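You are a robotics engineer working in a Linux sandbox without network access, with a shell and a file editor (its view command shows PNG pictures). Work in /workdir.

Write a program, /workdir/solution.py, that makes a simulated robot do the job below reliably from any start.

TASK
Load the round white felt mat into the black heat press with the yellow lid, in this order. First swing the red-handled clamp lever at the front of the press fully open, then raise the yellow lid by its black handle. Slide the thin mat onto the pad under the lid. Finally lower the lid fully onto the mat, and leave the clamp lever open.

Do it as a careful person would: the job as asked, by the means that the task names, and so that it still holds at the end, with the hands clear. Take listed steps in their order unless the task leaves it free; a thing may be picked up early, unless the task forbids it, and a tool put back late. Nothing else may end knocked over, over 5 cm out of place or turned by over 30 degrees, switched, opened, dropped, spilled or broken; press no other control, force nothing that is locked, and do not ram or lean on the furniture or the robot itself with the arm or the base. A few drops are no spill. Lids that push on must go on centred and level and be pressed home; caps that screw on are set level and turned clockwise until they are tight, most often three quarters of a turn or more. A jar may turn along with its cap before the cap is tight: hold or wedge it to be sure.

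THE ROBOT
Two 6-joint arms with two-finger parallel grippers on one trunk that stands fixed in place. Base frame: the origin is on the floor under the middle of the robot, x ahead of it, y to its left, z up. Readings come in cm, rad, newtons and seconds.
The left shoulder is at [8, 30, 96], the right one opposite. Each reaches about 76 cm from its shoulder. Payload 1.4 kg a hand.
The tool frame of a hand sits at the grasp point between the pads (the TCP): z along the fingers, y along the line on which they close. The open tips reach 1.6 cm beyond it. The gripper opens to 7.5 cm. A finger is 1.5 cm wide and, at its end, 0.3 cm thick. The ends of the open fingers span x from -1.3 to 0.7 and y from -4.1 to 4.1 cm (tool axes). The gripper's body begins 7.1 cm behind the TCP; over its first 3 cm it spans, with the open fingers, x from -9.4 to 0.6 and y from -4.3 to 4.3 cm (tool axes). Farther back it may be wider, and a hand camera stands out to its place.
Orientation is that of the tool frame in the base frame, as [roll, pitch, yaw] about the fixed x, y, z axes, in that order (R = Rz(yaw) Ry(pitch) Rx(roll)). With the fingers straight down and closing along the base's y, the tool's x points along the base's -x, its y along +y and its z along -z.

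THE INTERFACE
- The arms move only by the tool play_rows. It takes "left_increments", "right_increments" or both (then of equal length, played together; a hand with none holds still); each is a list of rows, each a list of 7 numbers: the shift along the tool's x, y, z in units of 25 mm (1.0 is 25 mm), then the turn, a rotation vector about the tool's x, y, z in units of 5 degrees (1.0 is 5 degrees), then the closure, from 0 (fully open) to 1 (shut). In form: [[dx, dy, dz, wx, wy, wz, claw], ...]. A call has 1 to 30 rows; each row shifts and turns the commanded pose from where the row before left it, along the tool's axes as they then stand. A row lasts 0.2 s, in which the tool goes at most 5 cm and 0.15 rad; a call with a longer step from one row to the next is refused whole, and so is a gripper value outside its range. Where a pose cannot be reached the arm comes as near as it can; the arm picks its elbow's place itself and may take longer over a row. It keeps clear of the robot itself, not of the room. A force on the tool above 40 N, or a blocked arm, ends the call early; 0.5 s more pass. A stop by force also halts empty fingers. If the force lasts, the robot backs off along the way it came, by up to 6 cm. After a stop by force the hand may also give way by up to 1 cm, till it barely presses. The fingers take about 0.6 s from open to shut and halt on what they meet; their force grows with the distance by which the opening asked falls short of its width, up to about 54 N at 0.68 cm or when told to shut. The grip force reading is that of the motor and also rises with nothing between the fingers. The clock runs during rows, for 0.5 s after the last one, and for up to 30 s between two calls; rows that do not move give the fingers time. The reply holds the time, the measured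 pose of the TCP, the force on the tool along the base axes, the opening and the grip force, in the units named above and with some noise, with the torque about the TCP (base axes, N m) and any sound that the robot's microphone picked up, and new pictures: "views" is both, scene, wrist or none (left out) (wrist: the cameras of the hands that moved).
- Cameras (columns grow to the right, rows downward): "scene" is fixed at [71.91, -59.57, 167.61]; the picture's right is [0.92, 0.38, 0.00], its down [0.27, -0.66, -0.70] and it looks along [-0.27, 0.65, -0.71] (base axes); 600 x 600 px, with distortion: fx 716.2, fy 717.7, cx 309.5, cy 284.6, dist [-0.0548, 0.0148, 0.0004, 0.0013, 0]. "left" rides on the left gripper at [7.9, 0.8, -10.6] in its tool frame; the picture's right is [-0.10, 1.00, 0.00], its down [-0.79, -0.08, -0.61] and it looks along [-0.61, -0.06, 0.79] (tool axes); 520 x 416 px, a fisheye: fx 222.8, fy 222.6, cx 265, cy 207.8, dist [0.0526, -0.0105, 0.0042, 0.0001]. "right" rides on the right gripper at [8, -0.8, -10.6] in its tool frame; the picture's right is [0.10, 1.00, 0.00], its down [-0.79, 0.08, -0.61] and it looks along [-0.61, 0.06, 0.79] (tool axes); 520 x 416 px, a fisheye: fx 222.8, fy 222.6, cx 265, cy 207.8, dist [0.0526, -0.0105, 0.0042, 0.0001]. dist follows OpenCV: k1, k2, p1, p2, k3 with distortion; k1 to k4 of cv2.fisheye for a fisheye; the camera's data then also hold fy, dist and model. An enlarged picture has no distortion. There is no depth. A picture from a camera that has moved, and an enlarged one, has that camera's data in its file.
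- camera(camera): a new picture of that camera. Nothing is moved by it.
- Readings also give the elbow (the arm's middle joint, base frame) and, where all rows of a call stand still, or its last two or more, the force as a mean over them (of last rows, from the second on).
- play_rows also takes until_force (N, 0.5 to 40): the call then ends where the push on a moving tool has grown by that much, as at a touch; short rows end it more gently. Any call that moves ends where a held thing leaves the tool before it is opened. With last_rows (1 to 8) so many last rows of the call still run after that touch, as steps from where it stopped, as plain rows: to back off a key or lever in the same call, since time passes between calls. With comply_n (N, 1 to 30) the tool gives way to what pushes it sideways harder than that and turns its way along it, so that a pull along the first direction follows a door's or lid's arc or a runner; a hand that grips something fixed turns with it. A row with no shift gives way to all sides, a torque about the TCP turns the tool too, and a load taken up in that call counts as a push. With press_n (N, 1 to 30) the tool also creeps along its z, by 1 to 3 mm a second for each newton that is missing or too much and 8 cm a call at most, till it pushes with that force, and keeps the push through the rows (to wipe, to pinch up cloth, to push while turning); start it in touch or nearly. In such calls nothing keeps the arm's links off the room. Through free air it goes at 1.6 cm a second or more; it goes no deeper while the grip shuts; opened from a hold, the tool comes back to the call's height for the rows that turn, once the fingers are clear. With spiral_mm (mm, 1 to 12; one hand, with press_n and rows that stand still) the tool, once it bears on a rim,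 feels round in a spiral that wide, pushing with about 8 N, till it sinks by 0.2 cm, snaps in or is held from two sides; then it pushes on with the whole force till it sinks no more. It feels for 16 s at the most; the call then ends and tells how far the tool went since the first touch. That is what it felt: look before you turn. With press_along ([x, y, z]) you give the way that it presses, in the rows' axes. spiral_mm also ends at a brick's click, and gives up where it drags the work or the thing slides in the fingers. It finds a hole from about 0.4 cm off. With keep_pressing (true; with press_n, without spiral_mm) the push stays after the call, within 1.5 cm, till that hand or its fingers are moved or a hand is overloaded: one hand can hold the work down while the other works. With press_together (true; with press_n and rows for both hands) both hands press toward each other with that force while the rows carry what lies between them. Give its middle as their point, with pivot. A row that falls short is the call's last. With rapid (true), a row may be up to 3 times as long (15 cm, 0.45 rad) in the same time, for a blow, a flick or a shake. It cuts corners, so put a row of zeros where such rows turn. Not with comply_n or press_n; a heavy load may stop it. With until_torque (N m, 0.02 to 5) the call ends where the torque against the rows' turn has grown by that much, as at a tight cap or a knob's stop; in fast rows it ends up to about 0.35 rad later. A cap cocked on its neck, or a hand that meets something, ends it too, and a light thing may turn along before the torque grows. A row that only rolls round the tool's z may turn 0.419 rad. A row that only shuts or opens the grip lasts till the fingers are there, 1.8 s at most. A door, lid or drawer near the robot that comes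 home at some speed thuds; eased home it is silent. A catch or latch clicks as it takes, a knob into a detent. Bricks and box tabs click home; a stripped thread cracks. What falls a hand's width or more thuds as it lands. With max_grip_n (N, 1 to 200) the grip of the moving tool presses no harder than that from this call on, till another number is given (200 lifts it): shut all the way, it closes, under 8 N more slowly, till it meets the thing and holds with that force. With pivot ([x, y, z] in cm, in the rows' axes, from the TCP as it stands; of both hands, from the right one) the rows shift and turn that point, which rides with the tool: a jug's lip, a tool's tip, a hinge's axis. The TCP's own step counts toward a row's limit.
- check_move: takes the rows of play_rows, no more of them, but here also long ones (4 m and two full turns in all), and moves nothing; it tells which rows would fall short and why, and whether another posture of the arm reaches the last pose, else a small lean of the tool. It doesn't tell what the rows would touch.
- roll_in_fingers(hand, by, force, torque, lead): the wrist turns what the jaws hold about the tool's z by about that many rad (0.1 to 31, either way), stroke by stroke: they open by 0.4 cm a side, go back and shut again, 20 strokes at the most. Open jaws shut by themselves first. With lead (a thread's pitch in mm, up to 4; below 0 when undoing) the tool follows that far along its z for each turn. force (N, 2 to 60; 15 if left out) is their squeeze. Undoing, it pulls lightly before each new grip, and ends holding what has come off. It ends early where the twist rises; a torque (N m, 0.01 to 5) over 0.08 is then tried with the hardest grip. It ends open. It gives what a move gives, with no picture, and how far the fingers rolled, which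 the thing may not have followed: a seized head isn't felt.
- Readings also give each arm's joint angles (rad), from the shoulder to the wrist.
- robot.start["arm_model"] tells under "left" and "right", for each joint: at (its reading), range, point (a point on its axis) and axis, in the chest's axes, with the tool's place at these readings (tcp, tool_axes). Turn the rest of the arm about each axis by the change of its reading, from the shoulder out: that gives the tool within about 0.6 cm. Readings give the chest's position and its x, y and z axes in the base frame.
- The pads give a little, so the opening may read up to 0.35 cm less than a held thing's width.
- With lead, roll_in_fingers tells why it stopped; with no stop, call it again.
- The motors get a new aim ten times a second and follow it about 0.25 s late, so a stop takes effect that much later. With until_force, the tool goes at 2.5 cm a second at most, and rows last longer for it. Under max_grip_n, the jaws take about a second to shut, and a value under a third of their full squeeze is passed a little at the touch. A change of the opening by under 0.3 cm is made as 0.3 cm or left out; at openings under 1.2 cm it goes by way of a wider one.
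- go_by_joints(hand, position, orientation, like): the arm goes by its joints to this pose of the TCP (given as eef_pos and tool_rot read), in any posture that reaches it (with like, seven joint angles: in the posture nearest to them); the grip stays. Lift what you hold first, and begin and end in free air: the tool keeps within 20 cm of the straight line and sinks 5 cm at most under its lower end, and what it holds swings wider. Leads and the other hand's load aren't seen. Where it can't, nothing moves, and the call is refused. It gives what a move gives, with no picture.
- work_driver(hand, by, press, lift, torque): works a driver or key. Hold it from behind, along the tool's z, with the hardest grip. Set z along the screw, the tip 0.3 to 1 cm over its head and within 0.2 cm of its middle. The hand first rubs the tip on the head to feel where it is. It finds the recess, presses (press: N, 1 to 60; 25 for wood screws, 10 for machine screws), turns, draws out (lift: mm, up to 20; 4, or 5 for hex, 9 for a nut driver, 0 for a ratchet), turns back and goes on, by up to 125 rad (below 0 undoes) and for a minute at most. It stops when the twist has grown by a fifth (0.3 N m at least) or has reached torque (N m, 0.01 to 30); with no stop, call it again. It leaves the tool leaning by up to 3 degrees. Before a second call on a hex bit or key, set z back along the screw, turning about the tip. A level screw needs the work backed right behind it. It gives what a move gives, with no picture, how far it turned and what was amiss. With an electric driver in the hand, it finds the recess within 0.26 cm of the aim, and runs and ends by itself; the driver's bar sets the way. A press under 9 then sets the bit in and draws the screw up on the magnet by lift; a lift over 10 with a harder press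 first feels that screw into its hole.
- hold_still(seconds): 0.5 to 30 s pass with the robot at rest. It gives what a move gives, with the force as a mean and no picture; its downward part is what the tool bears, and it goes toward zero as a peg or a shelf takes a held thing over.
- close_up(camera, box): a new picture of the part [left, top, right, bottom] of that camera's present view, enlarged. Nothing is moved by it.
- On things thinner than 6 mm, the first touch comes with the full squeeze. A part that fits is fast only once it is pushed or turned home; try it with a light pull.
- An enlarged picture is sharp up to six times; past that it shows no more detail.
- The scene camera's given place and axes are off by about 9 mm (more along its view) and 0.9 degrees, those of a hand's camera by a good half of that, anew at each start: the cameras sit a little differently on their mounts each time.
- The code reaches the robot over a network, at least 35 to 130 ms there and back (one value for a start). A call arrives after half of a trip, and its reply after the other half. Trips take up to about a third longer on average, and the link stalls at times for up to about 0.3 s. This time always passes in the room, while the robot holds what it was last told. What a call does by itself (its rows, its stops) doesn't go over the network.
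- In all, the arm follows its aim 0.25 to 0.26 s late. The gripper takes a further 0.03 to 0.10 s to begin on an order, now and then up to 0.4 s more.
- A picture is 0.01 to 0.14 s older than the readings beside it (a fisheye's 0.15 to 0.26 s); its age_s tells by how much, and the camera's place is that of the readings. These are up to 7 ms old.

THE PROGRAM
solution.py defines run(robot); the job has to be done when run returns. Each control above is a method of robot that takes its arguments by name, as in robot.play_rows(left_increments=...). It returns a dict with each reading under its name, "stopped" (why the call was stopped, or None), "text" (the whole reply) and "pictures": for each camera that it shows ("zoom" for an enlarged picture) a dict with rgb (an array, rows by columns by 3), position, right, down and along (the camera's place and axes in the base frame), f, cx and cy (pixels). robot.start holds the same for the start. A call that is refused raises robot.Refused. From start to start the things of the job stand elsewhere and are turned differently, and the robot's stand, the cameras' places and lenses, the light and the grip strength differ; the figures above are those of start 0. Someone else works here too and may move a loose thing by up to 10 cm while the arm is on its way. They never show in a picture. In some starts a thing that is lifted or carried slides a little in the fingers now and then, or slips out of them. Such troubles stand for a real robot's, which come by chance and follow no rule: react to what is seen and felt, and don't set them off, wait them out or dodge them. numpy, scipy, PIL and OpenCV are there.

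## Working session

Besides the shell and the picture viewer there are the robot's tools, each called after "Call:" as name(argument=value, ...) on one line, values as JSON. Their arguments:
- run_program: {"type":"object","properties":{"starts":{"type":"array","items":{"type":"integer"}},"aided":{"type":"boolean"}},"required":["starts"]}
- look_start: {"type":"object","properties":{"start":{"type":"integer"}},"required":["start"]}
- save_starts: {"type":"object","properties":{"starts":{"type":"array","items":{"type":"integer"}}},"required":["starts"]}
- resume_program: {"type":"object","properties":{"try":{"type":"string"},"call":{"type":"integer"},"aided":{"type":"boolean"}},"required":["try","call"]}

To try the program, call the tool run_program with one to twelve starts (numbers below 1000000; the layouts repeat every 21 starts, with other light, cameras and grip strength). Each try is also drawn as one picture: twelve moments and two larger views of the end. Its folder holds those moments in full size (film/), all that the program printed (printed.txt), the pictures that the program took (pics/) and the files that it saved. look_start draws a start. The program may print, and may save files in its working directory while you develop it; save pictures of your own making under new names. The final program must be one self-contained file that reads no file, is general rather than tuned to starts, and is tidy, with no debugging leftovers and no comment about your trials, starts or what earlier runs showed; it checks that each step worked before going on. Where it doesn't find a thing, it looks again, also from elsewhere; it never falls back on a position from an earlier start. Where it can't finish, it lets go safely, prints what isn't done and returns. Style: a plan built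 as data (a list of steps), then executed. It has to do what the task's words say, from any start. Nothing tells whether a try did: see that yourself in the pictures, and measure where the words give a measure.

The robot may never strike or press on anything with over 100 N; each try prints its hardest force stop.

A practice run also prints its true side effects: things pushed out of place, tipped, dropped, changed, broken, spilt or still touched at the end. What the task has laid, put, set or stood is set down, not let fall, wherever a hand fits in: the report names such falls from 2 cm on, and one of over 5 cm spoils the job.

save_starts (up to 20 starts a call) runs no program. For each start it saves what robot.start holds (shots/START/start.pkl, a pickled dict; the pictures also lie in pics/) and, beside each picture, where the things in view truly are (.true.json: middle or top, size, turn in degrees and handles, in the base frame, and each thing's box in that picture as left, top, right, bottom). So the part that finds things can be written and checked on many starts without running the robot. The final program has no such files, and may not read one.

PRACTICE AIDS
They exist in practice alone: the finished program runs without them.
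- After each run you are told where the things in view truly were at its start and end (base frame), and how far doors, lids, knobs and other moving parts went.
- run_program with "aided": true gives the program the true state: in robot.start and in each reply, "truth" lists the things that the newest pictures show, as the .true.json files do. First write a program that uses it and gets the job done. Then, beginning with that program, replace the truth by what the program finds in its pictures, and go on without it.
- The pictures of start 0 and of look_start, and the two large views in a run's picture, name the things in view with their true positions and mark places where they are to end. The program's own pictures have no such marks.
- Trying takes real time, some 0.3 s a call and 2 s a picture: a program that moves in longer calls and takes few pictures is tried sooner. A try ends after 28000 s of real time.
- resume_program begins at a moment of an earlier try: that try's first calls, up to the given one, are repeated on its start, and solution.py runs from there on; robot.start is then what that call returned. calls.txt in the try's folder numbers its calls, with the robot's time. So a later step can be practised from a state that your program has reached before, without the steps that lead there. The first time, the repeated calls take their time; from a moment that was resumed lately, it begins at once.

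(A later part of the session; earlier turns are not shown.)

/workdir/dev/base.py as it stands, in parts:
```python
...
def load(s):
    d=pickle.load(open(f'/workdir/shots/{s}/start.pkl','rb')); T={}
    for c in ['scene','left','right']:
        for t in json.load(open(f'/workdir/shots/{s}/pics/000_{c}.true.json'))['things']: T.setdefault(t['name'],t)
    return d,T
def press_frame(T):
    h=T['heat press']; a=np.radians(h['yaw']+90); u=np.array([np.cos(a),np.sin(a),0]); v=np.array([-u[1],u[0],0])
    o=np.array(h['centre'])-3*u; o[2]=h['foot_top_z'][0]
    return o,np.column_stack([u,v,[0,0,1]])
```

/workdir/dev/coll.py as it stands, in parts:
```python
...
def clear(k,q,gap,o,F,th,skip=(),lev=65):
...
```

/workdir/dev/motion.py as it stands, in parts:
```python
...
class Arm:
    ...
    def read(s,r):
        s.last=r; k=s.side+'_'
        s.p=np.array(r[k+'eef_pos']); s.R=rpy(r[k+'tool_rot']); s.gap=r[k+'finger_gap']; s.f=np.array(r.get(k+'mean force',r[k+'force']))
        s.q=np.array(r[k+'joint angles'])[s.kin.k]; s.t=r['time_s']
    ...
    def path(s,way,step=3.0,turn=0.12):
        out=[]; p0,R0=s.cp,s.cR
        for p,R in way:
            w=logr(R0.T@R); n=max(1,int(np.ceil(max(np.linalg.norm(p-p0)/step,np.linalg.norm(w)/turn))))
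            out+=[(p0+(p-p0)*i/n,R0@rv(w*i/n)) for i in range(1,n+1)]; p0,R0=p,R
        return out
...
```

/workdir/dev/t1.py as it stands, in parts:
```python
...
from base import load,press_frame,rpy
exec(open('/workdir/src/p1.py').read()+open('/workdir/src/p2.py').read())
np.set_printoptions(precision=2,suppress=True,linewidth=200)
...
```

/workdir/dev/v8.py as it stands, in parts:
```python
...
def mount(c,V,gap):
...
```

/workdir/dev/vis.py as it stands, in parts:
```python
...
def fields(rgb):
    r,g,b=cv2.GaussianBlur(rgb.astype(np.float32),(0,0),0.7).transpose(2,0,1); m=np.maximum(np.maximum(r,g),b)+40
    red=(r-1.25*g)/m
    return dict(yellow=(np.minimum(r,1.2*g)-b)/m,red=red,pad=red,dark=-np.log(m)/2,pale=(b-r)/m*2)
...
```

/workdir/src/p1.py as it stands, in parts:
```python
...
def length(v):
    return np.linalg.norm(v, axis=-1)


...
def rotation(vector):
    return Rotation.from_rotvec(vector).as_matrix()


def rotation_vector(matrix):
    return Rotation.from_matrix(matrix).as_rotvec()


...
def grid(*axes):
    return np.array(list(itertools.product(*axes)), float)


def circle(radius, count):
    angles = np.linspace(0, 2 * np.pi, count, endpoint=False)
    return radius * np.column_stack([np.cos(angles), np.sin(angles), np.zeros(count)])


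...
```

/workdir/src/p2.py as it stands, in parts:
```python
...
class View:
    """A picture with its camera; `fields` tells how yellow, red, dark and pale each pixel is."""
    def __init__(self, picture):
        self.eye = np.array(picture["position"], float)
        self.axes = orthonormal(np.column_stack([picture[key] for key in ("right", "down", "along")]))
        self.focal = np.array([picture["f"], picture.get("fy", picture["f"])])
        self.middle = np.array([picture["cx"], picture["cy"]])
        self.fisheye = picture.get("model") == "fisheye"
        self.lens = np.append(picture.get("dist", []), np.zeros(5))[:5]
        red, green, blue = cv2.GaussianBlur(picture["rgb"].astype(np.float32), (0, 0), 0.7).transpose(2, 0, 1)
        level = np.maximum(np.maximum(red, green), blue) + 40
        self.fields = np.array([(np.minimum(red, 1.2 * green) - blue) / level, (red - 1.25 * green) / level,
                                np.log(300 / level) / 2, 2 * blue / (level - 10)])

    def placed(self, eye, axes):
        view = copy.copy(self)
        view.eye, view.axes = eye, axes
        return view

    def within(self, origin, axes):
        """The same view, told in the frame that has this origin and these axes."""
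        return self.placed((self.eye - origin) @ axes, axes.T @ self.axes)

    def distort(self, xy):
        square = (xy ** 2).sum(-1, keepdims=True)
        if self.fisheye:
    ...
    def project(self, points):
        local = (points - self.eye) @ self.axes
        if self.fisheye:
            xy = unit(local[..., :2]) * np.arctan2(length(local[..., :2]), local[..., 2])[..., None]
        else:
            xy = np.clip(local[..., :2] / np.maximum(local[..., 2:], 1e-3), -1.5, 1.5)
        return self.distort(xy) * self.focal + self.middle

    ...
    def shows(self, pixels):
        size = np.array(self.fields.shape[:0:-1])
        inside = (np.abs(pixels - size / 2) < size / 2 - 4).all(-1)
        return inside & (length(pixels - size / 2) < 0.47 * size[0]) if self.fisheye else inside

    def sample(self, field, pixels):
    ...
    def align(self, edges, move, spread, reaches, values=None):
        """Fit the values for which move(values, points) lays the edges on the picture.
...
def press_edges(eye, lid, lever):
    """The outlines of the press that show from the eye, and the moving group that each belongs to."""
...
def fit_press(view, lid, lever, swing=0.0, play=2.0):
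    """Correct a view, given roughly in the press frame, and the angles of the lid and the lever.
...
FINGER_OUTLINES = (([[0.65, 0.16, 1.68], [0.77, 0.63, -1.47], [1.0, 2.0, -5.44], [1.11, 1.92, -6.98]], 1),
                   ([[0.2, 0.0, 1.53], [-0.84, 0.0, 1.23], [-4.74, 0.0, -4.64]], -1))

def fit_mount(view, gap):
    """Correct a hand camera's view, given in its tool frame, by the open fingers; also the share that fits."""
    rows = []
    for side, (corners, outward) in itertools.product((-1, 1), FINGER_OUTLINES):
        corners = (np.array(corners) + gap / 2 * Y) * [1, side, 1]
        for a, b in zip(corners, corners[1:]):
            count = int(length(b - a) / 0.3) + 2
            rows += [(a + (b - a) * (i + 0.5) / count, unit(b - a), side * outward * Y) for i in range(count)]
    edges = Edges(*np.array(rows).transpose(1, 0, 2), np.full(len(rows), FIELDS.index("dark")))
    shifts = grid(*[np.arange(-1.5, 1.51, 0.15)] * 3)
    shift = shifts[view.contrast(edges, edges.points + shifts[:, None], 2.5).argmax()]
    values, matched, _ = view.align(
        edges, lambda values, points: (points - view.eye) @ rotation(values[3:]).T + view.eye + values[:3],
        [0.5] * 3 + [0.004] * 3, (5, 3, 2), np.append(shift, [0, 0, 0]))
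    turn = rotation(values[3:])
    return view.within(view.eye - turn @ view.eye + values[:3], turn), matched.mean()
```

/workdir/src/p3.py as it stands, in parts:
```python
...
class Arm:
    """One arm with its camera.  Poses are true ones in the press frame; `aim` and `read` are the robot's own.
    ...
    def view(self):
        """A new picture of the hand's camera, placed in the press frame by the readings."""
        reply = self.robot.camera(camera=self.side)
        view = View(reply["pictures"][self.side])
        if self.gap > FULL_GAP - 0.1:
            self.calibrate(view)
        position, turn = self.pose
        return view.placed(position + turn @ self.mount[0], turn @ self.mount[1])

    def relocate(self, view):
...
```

View /workdir/m.png

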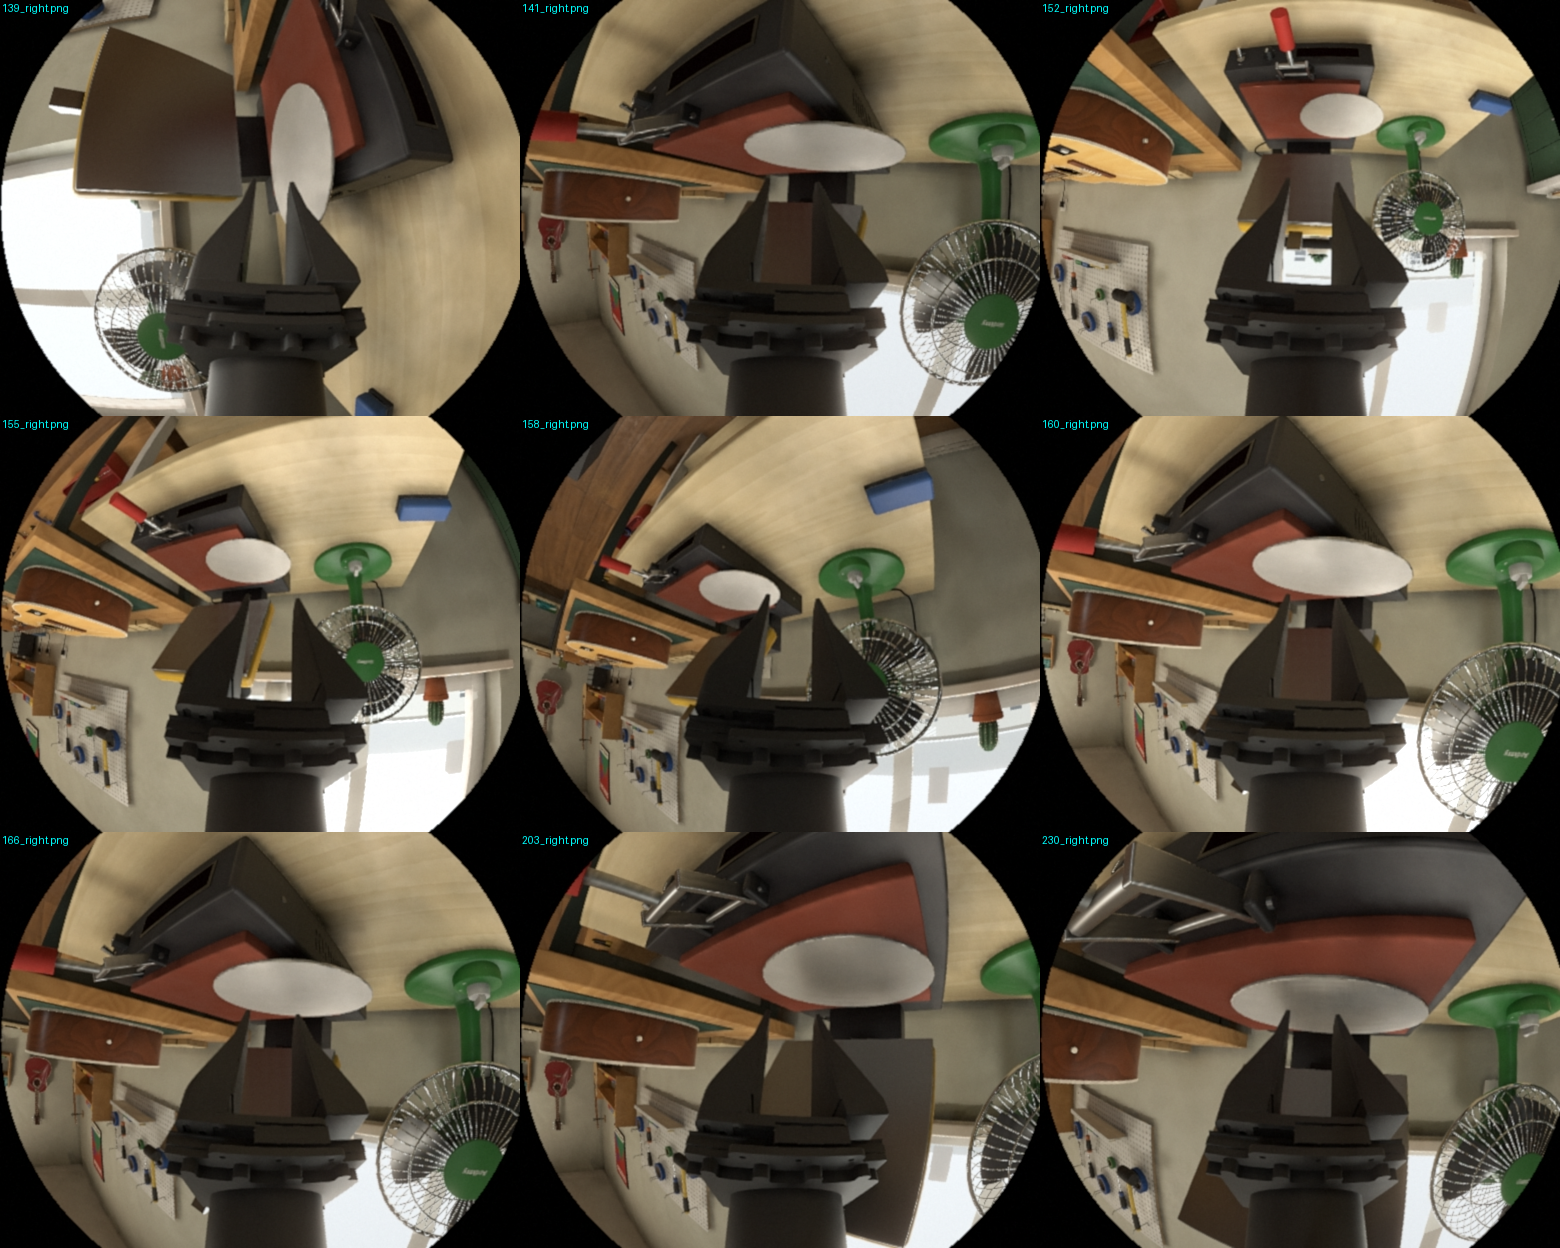

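```bash
cd /workdir; cat > dev/ov.py <<'EOF'
import sys,json,pickle,time
sys.path.insert(0,'/workdir/dev')
from base import load,press_frame
from PIL import Image
exec(''.join(open(f'/workdir/src/p{i}.py').read() for i in(1,2,3)))
np.set_printoptions(precision=2,suppress=True,linewidth=200)
def pic(run,name):
    d=json.load(open(f'/workdir/runs/{run}/pics/{name}.json')); d=d.get('camera',d) if isinstance(d.get('camera'),dict) else d
    d['rgb']=np.array(Image.open(f'/workdir/runs/{run}/pics/{name}.png').convert('RGB')); return d
def draw(rgb,view,edges,ok=None,k=2):
    im=cv2.resize(rgb,None,fx=k,fy=k,interpolation=cv2.INTER_CUBIC)
    px=view.project(edges.points); sh=view.shows(px)
    for i,p in enumerate(px):
        c=(0,0,255) if not sh[i] else ((0,255,0) if ok is None or ok[i] else (255,0,255))
        cv2.circle(im,tuple(int(x) for x in np.round((p+.5)*k-.5)),2,c,-1)
    return im
def sheet(ims,cols,out='/workdir/m.png'):
    h,w=ims[0].shape[:2]; M=np.zeros((h*((len(ims)+cols-1)//cols),w*cols,3),np.uint8)
    for i,m in enumerate(ims): M[i//cols*h:i//cols*h+h,i%cols*w:i%cols*w+w]=m
    Image.fromarray(M).save(out)
EOF
cat > dev/u1.py <<'EOF'
from ov import *
run='025_start9'; d,T=load(9); o,F=press_frame(T)
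class Fk: start=d
arm=Arm(Fk,'right'); nom=View(d['pictures']['right']).within(*arm.read)
arm.mount=tuple(np.array(x) for x in pickle.load(open(f'/workdir/runs/{run}/mounts.pkl','rb'))['right'])
arm.origin,arm.axes,arm.twist=np.array([52.3,-52.6,80.]),F,rotation(np.radians([-1.8,-1.4,4.6]))
def pred(n):
    p=pic(run,f'{n}_right'); v=View(p); R=v.axes@nom.axes.T; arm.read=(v.eye-R@nom.eye,R)
    P,R=arm.pose; return p['rgb'],v.placed(P+R@arm.mount[0],R@arm.mount[1])
if __name__=='__main__':
  ims=[]
  for n in (139,141,152,155,160,203):
    rgb,v=pred(n); s=fit_press(v,55,65,9,.05); e,g=press_edges(s.view.eye,55,65)
    _,ok,sh=s.view.align(e,lambda a,p:p+a,[1e-3]*3,(2,))
    print(n,v.eye,s.view.eye-v.eye,np.degrees(rotation_vector(v.axes.T@s.view.axes)),np.array(s[3:]))
    ims.append(draw(rgb,s.view,e,ok,1.5))
  sheet(ims,3)
EOF
cd dev; python3 u1.py
```

```text
139 [-22.51  15.72  17.64] [ 0.25  0.48 -0.11] [ 0.88 -1.01  0.43] [0.49 0.85 0.  ]
141 [-21.83  17.51  13.81] [-0.62 -0.59  0.37] [1.39 1.26 1.81] [0.34 0.   0.1 ]
152 [-40.83   4.67  32.93] [0.35 0.55 0.07] [-0.42 -1.35 -0.37] [0.43 0.4  0.91]
155 [-36.38  24.09  30.51] [0.45 0.4  0.27] [ 1.26 -0.13 -0.01] [0.43 0.28 0.33]
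160 [-20.25  19.44  15.18] [0.44 0.25 0.32] [1.64 0.06 1.28] [0.42 0.   0.5 ]
203 [-19.67   9.78  16.2 ] [-0.12 -0.31 -0.9 ] [-0.55  0.57  0.05] [0.42 0.59 0.  ]
```

View /workdir/m.png

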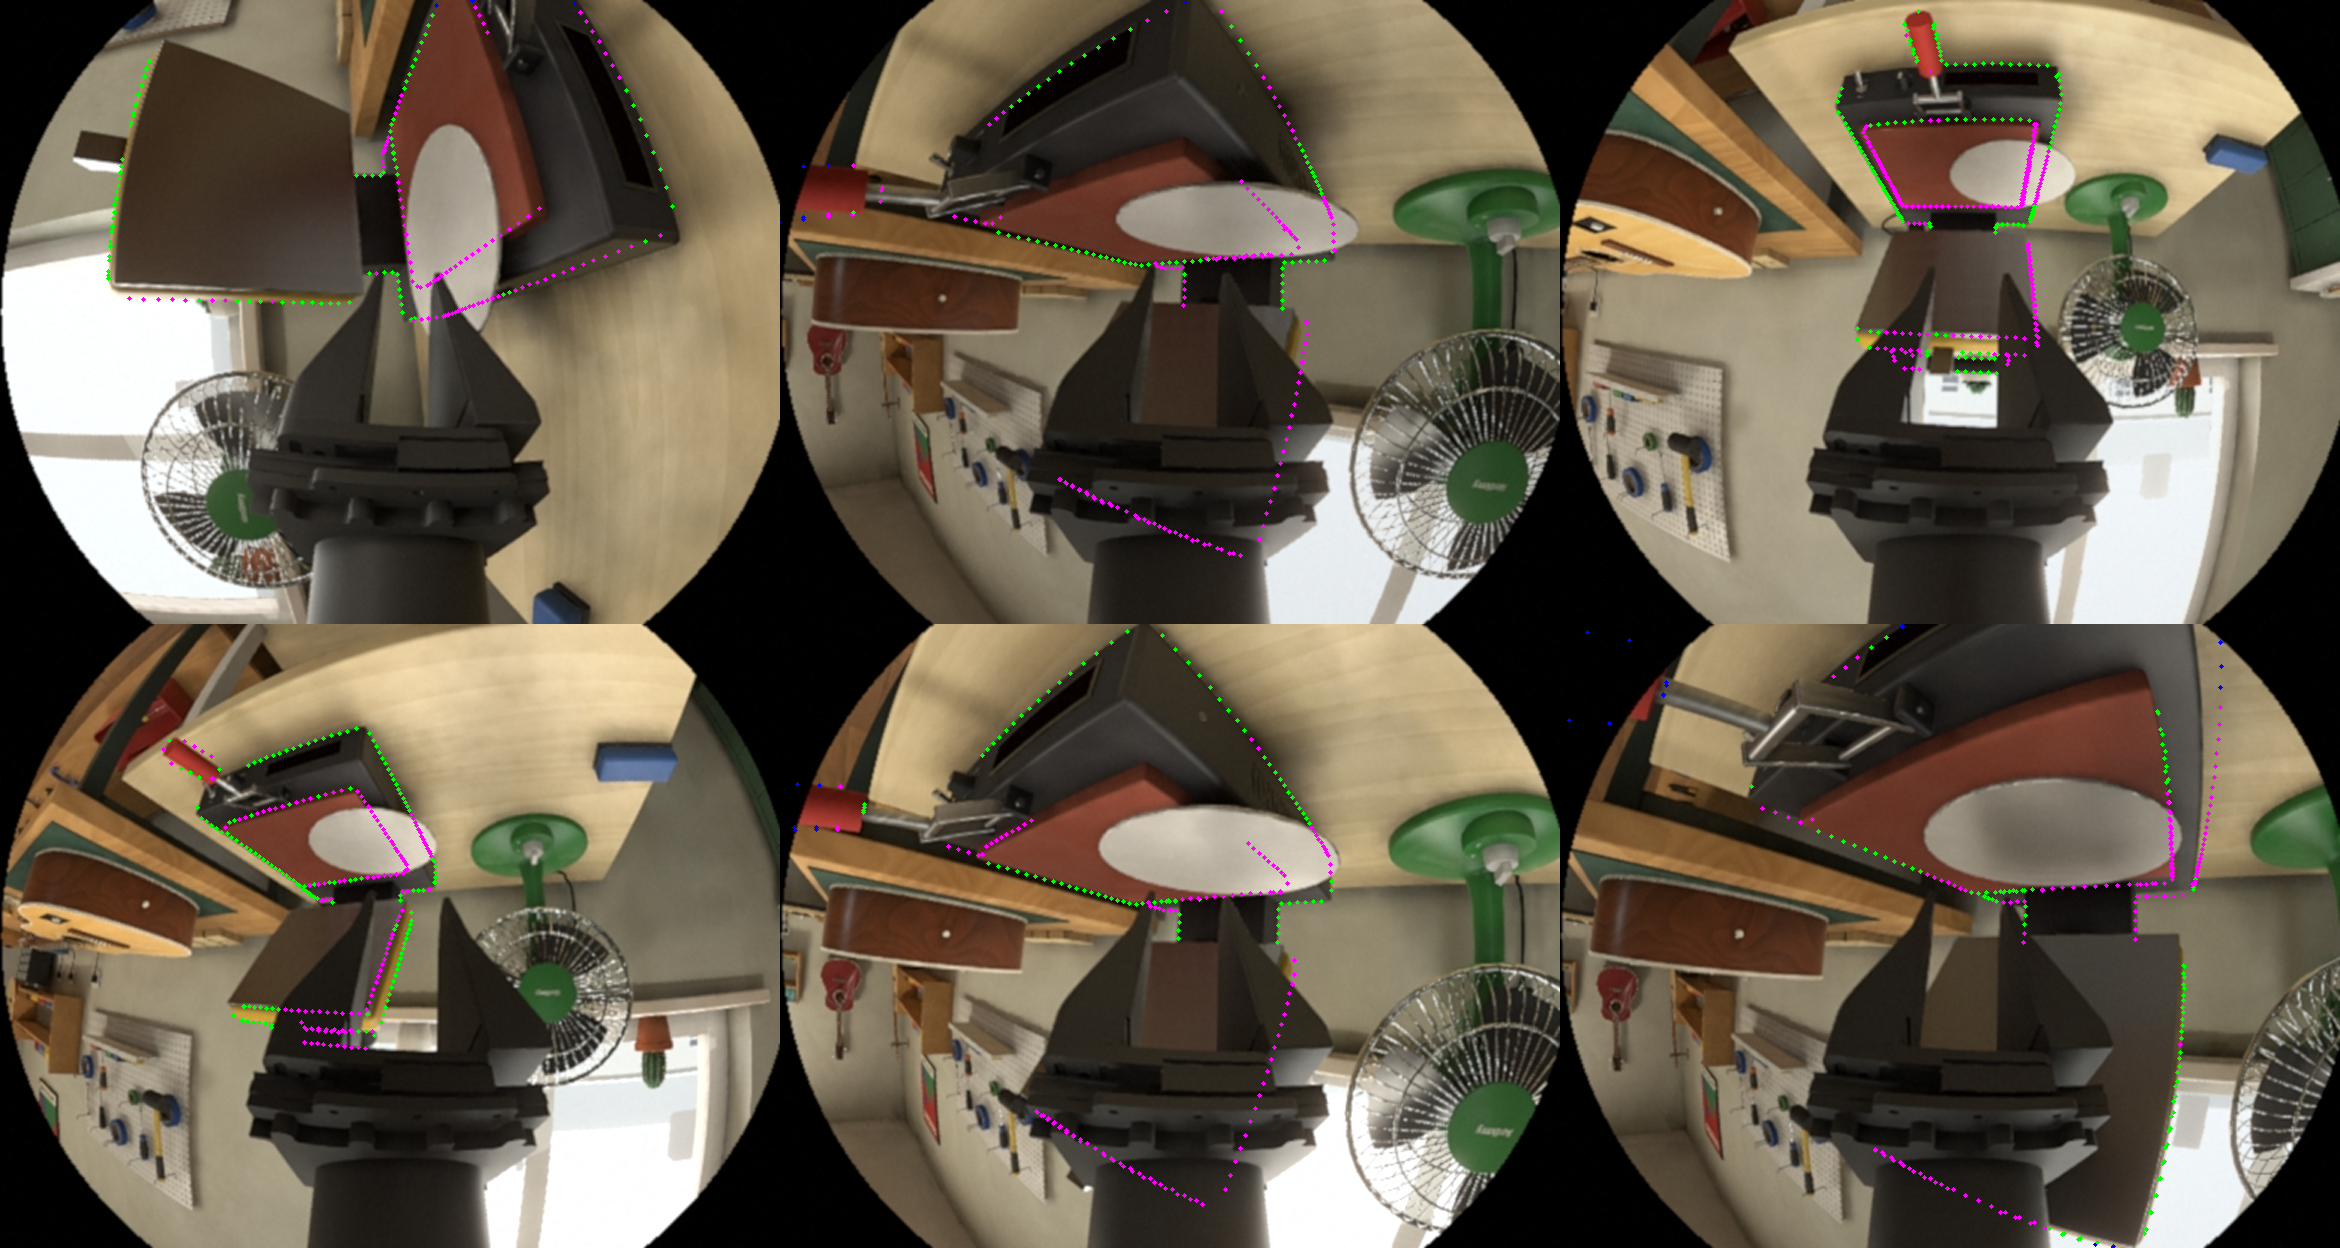

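```bash
cd /workdir; python3 -c "
import json
d=json.load(open('shots/9/pics/000_scene.true.json'))
for t in d['things']:
    if 'press' in t['name'] or 'mat' in t['name']: print(t)
print([k for k in d if k!='things'])
"; ls runs; cat runs/025_start9/pics/152_right.json; cd dev; python3 - <<'EOF'
from ov import *
ims=[]
for n,box in ((141,(60,0,400,200)),(152,(150,0,400,170)),(203,(100,0,460,220)),(139,(200,0,480,240))):
    r=pic('025_start9',f'{n}_right')['rgb'][box[1]:box[3],box[0]:box[2]]
    r=(255*(r/255.)**0.6).astype(np.uint8)
    ims.append(cv2.resize(r,(1000,640),interpolation=cv2.INTER_CUBIC))
sheet(ims,2)
EOF
```

```text
{'name': 'heat press clamp lever', 'centre': [37.6, -53.0, 95.8], 'handles': [[36.8, -53.0, 98.5]], 'moves': 'turns', 'axis': [0.0, -1.0, 0.0], 'pivot': [39.2, -53.0, 87.0], 'now': -0.0, 'shut_open': [0.0, 65.0], 'box': [247, 325, 288, 402]}
{'name': 'heat press lid', 'centre': [51.9, -53.0, 89.9], 'handles': [[44.0, -53.0, 97.2]], 'moves': 'turns', 'axis': [0.0, 1.0, 0.0], 'pivot': [66.0, -53.0, 92.0], 'now': -0.0, 'shut_open': [0.0, 65.0], 'box': [247, 329, 457, 530]}
{'name': 'felt slipmat', 'centre': [49.1, -27.2, 80.1], 'size': [17.4, 17.4, 0.3], 'yaw': 89.0, 'tilt': 0, 'foot_top_z': [80.0, 80.3], 'box': [358, 290, 456, 370]}
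{'name': 'heat press pad', 'top': [52.0, -53.0, 87.2], 'size': [20.0, 20.0], 'yaw': -90.0}
{'name': 'heat press switch', 'centre': [36.8, -62.5, 83.1], 'handles': [[36.4, -62.5, 83.0]], 'moves': 'turns', 'axis': [0.0, 1.0, 0.0], 'pivot': [38.0, -62.5, 83.5], 'now': -18.0, 'shut_open': [-18.0, 18.0], 'box': [225, 440, 233, 447]}
{'name': 'heat press temperature knob', 'centre': [37.0, -57.5, 83.7], 'handles': [[36.9, -57.5, 83.7]], 'moves': 'turns', 'axis': [1.0, 0.0, 0.0], 'pivot': [38.0, -57.5, 83.7], 'now': -0.0, 'shut_open': [-135.0, 135.0], 'box': [244, 411, 254, 422]}
{'name': 'heat press', 'centre': [55.0, -53.0, 88.0], 'size': [25.0, 34.0, 16.0], 'yaw': -90.0, 'tilt': 0, 'foot_top_z': [80.0, 96.0], 'box': [224, 336, 510, 599]}
['time_s']
003_start1
004_start1
005_start1
006_start1
007_start1
008_start9
009_start9
010_start9
011_start1
012_start8
013_start8
014_start8
015_start9
016_start9
017_start9
018_start9
019_start9
020_start9
021_start9
022_start9
023_start9
024_start9
025_start9
{"position": [11.96, -47.79, 112.89], "right": [0.0239, 0.9935, -0.1117], "down": [0.1948, 0.105, 0.9752], "along": [0.9805, -0.045, -0.191], "f": 222.8, "cx": 265.0, "cy": 207.8, "fy": 222.6, "dist": [0.0526, -0.0105, 0.0042, 0.0001], "model": "fisheye", "age_s": 0.216}
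```

View /workdir/m.png

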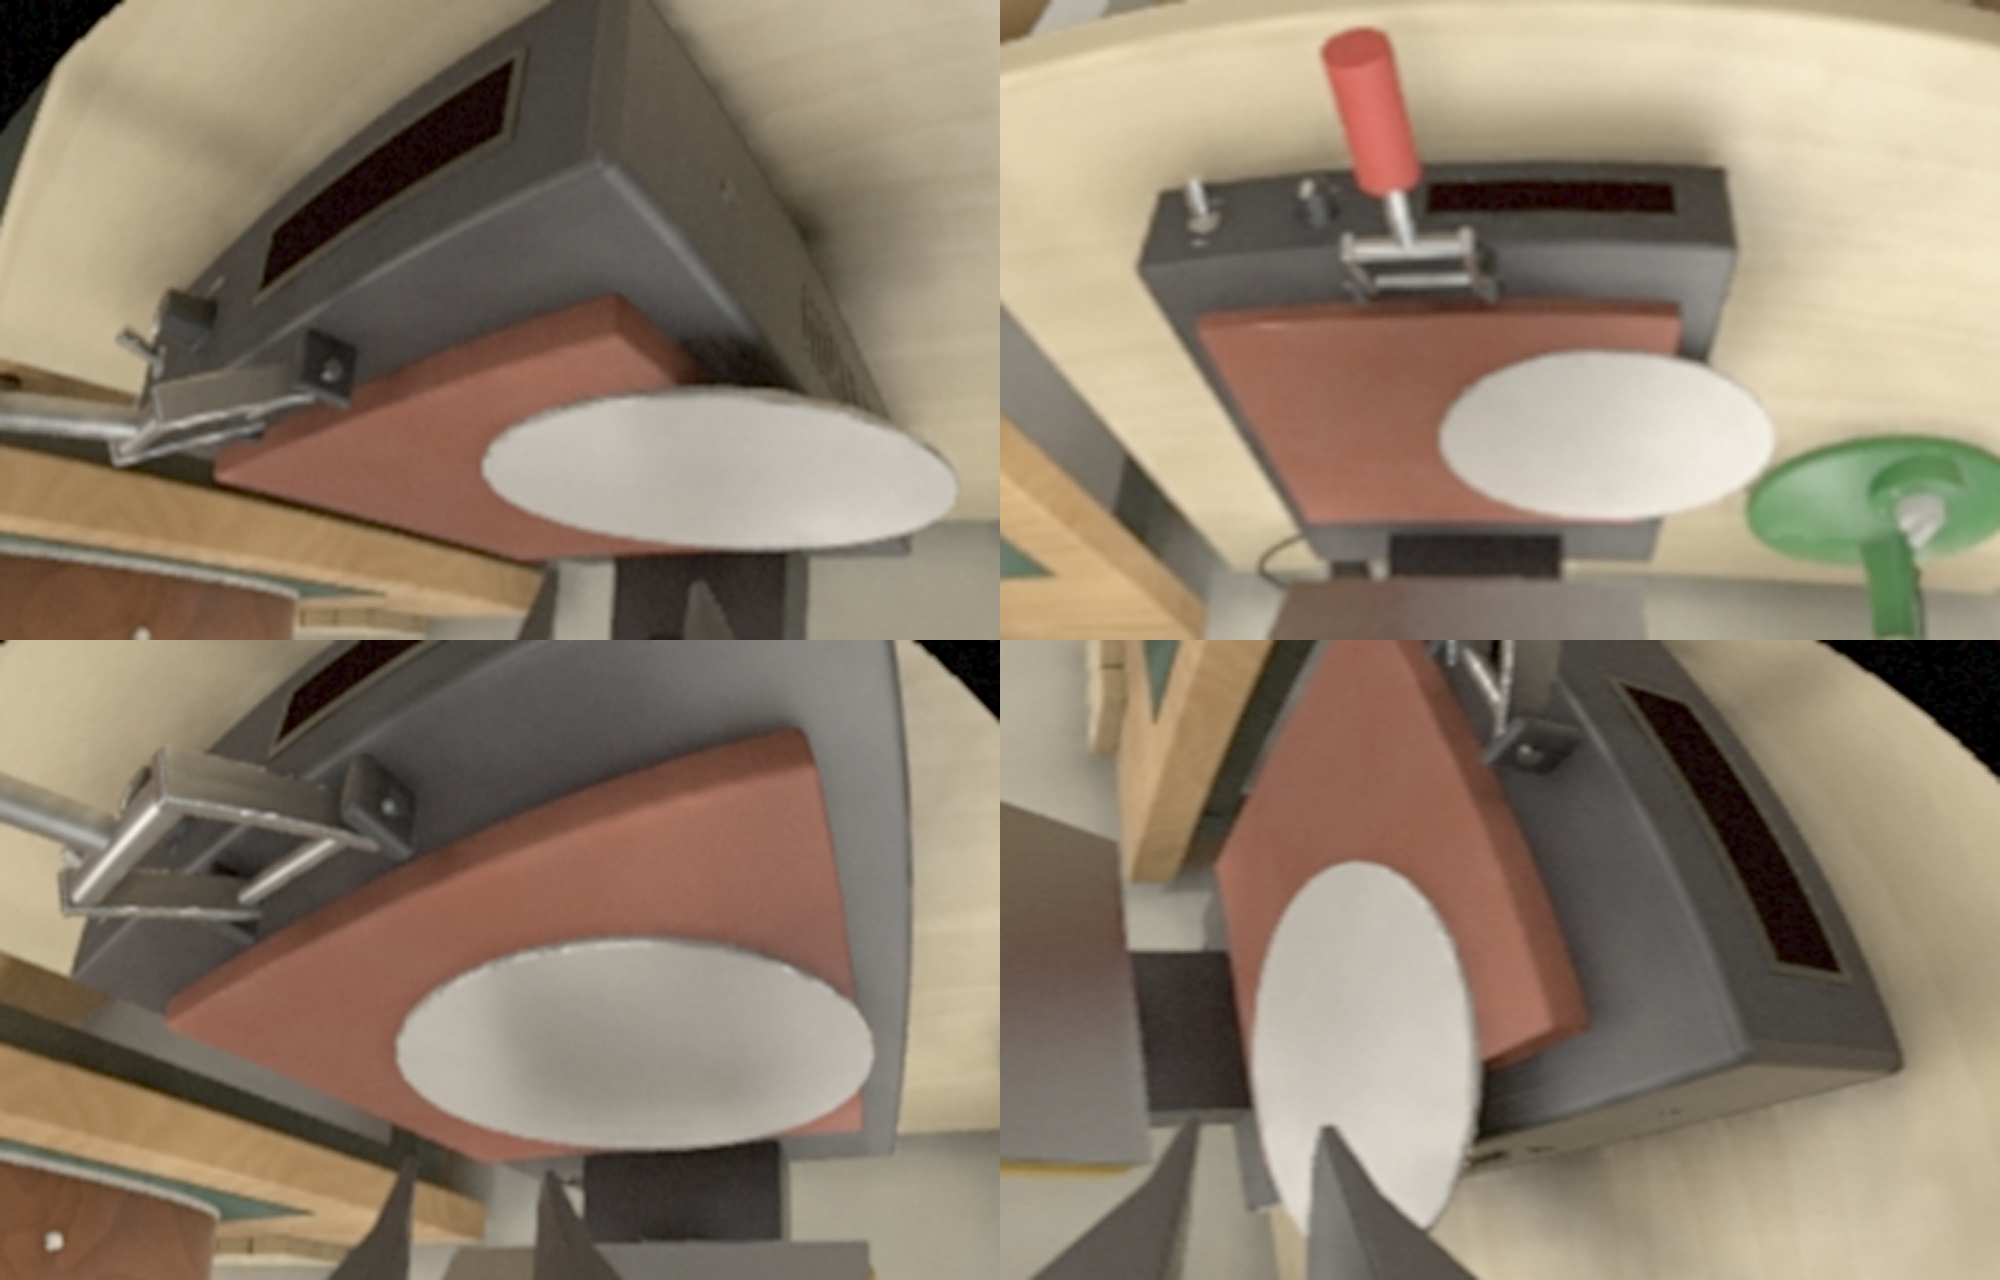

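```bash
cd /workdir/dev; cat t3.py; cat v8.py; ls -la *.pkl; for r in ../runs/0*; do echo $r $(ls $r/pics 2>/dev/null | grep -c png); done
```

```text
import pickle,time
exec(''.join(open(f'/workdir/src/p{i}.py').read() for i in(1,2,3)))
np.set_printoptions(precision=2,suppress=True,linewidth=200)
items=pickle.load(open('items.pkl','rb'))
for i,e in enumerate(items):
    T=e['truth']; v=View(e['pic']).within(e['o'],e['F']); lid,lev=T['heat press lid']['now'],T['heat press clamp lever']['now']
    t=time.time(); s=fit_press(v,lid+2,lev-2,9,3); t=time.time()-t
    m=(np.array(T['felt slipmat']['centre'])-e['o'])@e['F']
    f=find_mat(s.view,0,np.arange(-24,8),np.arange(15,40)); ed=find_table_edge(s.view)
    print(i,e['run'],e['tag'][:6],((e['p']-e['o'])@e['F']).round(0),'fit %.2f %.2f %.2f'%s[3:],'dlid %.1f dlev %.1f'%(s.lid-lid,s.lever-lev),(s.view.eye-v.eye).round(1),None if f is None else (f-m)[:2],ed,round(t,2))
from vis import *
from PIL import Image
from scipy.optimize import least_squares
np.set_printoptions(precision=2,suppress=True,linewidth=200)
items=pickle.load(open('items.pkl','rb')); e=items[1]; cam=into(Cam(e['pic']),e['p'],e['R'])
px=lambda L:(np.array(L)+.5)/4-.5+[120,170]
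def outline(V,gap):
    X,T,N=[],[],[]
    for s in(-1,1):
        L=(V+[0,gap/2,0])*[1,s,1]
        for i,j,n in((0,1,1),(1,2,1),(2,3,1),(4,5,-1),(5,6,-1)):
            a,b=L[i],L[j]; m=(10,14,6,0,5,22)[i]; t=(np.arange(m)+.5)/m; X.append(a+t[:,None]*(b-a)); T.append(np.tile(unit(b-a),(m,1))); N.append(np.tile([0,s*n,0],(m,1)))
    return map(np.vstack,(X,T,N))
def mount(c,V,gap):
    X,T,N=outline(V,gap); Fd=fields(c.rgb); cls=np.full(len(X),'dark',object); c0=c; best=(-1,)
    g=np.arange(-1.2,1.21,.08); S=np.array(np.meshgrid(g,g,g)).reshape(3,-1).T; S=S[np.linalg.norm(S,axis=1)<1.6]
    uv,n=normals(c,X,T,N); s,G=profile(Fd,cls,uv,n,40); G=np.clip(G,-.02,.15)
    J=np.array([((moved(c,d,c.p).proj(X)-uv)*n).sum(1)/d.sum() for d in np.diag([.01]*3+[.001]*3)]).T
    D=S@J[:,:3].T/(1+(S@(X-c.p).T)/((X-c.p)**2).sum(1))
    k=np.clip(np.round((D+40)*2).astype(int),0,len(s)-1); x=np.r_[S[G[np.arange(len(X)),k].sum(1).argmax()],0,0,0]
    prior=np.array([.4]*3+[.006]*3)
    for reach in(5,3,2):
        c=moved(c0,x,c0.p); uv,n=normals(c,X,T,N); off,w=find(Fd,cls,uv,n,reach); dx=np.zeros(6)
        for sc in(2,1,.7):
            ww=w/(1+((off-J@dx)/sc)**2)**2/.5; dx=np.linalg.solve(J.T@(J*ww[:,None])+np.diag(prior**-2),J.T@(ww*off)-x/prior**2)
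        x=x+dx
    res=off-J@dx; return moved(c0,x,c0.p),x,dict(res=res,w=w,X=X,n=n,J=J,good=((abs(res)<1)&(w>.3)).mean())
if __name__=='__main__':
    tips=px([(379,43),(818,85)]); r=least_squares(lambda x:(moved(cam,np.r_[x,0,0,0],cam.p).proj([[.3,-3.85,1.6],[.3,3.85,1.6]])-tips).ravel(),[0,0,0]); c=moved(cam,np.r_[r.x,0,0,0],cam.p); print(r.x,r.fun)
    def back(uv,ax,val):
        r=c.rays(px(uv)); return c.p+r*((val-c.p[ax])/r[:,ax])[:,None]
    print(back([(218,425)],1,-3.75),back([(975,435)],1,3.75))
    o=back([(375,43),(308,133),(115,305),(46,440)],0,np.array([.3,.6,.8,.8])); i=back([(812,88),(797,140),(788,545)],1,3.75)
    V=np.vstack([o*[1,-1,1],i])-[0,3.75,0]; print(V); V0=V.copy()
    C=[]
    for s in range(40):
        d,T=load(s)
        for h in('right','left'): C.append((into(Cam(d['pictures'][h]),np.array(d[h+'_eef_pos']),rpy(d[h+'_tool_rot'])),7.5,1))
    C+=[(into(Cam(e['pic']),e['p'],e['R']),e['gap'],0.1) for e in items if e['gap']>2.9]
    free=[k for k in range(21) if k not in(13,16,19)]
    for it in range(8):
        H=np.eye(18)*20; g=-20*(V-V0).ravel()[free]; R=[mount(c,V,gap) for c,gap,_ in C]
        for (c,x,f),(_,gap,pw) in zip(R,C):
            A=np.array([((c.proj(next(outline(V+1e-4*np.eye(21)[k].reshape(7,3),gap)))-c.proj(f['X']))*f['n']).sum(1)/1e-4 for k in free]).T
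            w=f['w']/(1+(f['res']/1.5)**2)**2; J=f['J']; Pi=np.diag(np.array([.35]*3+[.006]*3)**-2)*pw
            M=np.linalg.inv(J.T@(J*w[:,None])+Pi); B=J.T@(A*w[:,None]); b=J.T@(w*f['res'])-Pi@x
            H+=A.T@(A*w[:,None])-B.T@M@B; g+=A.T@(w*f['res'])-B.T@M@b
        V.ravel()[free]+=np.clip(np.linalg.solve(H,g),-.3,.3); xs=np.array([r[1] for r in R])[:80]; print(np.mean([r[2]['good'] for r in R]).round(2),np.min([r[2]['good'] for r in R]).round(2),xs[::2,:3].mean(0),xs[1::2,:3].mean(0),xs.std(0)[:3])
    print(V.round(2).tolist())
    for i,e in enumerate(items):
        if e['gap']>2.5 and i%2==0:
            c,x,f=mount(into(Cam(e['pic']),e['p'],e['R']),V,e['gap']); print(i,e['run'],e['gap'],c.p,np.degrees(x[3:]),round(f['good'],2))
    tiles=[draw(R[i][0],R[i][2],2)[300:680,200:860] for i in(0,4,10,1,5,11)]
    Image.fromarray(np.vstack([np.hstack(tiles[:3]),np.hstack(tiles[3:])])).save('/workdir/m.png')
-rw-r--r-- 1 agent agent 28065373 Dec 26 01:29 items.pkl
../runs/003_start1 8
../runs/004_start1 16
../runs/005_start1 10
../runs/006_start1 12
../runs/007_start1 19
../runs/008_start9 18
../runs/009_start9 9
../runs/010_start9 7
../runs/011_start1 6
../runs/012_start8 3
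../runs/013_start8 15
../runs/014_start8 11
../runs/015_start9 3
../runs/016_start9 13
../runs/017_start9 0
../runs/018_start9 19
../runs/019_start9 8
../runs/020_start9 15
../runs/021_start9 4
../runs/022_start9 14
../runs/023_start9 3
../runs/024_start9 30
../runs/025_start9 67
```

```bash
cd /workdir; python3 - <<'EOF'
import re
p='src/p2.py'; s=open(p).read()
s=s.replace('''                                np.log(300 / level) / 2, 2 * blue / (level - 10)])
''','''                                np.log(300 / level) / 2, 2 * blue / (level - 10)])
        self.clear = np.zeros(level.shape, np.uint8)
        self.clear[4:-4, 4:-4] = 1
        if self.fisheye:
            rows, columns = np.indices(level.shape)
            self.clear[np.hypot(rows - rows.mean(), columns - columns.mean()) > 0.47 * level.shape[1]] = 0

    def hide(self, points):
        """Leave out the part of the picture that a body with these corners covers."""
        outline = cv2.convexHull(self.project(points).round().astype(np.int32))
        cv2.fillConvexPoly(self.clear, outline, 0)
        cv2.polylines(self.clear, [outline], True, 0, 5)
''')
s=s.replace('''        size = np.array(self.fields.shape[:0:-1])
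        inside = (np.abs(pixels - size / 2) < size / 2 - 4).all(-1)
        return inside & (length(pixels - size / 2) < 0.47 * size[0]) if self.fisheye else inside
''','''        return map_coordinates(self.clear, [pixels[..., 1], pixels[..., 0]], order=0) > 0
''')
s=s.replace('''

def fit_mount(view, gap):''','''HAND_OUTLINE = np.vstack([grid([1.1, -3], [-4.3, 4.3], [-7.1, -8.3]), grid([-1.5], [-3.3, 3.3], [-13, -18])])


def fit_mount(view, gap):''')
open(p,'w').write(s)
p='src/p3.py'; s=open(p).read()
s=s.replace('''        position, turn = self.pose
        return view.placed(position + turn @ self.mount[0], turn @ self.mount[1])
''','''        return self.mounted(view)

    def mounted(self, view):
        view, (position, turn) = view.placed(*self.mount), self.pose
        finger = np.vstack([corners for corners, _ in FINGER_OUTLINES]) + self.gap / 2 * Y
        for outline in (finger, finger * [1, -1, 1], HAND_OUTLINE):
            view.hide(outline)
        return view.placed(position + turn @ view.eye, turn @ view.axes)
''')
open(p,'w').write(s)
EOF
cd dev; cat > u2.py <<'EOF'
from u1 import *
ims=[]
for n,g in ((141,3),(126,.22),('011',7.5),('033',5.2)):
    rgb,v=pred(n); arm.gap=g; v=arm.mounted(v); im=rgb.copy(); im[v.clear==0]=im[v.clear==0]*0.7+np.array([0,60,0]); ims.append(cv2.resize(im,None,fx=1.5,fy=1.5))
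sheet(ims,2)
EOF
python3 u2.py
```

```text
(no output)
```

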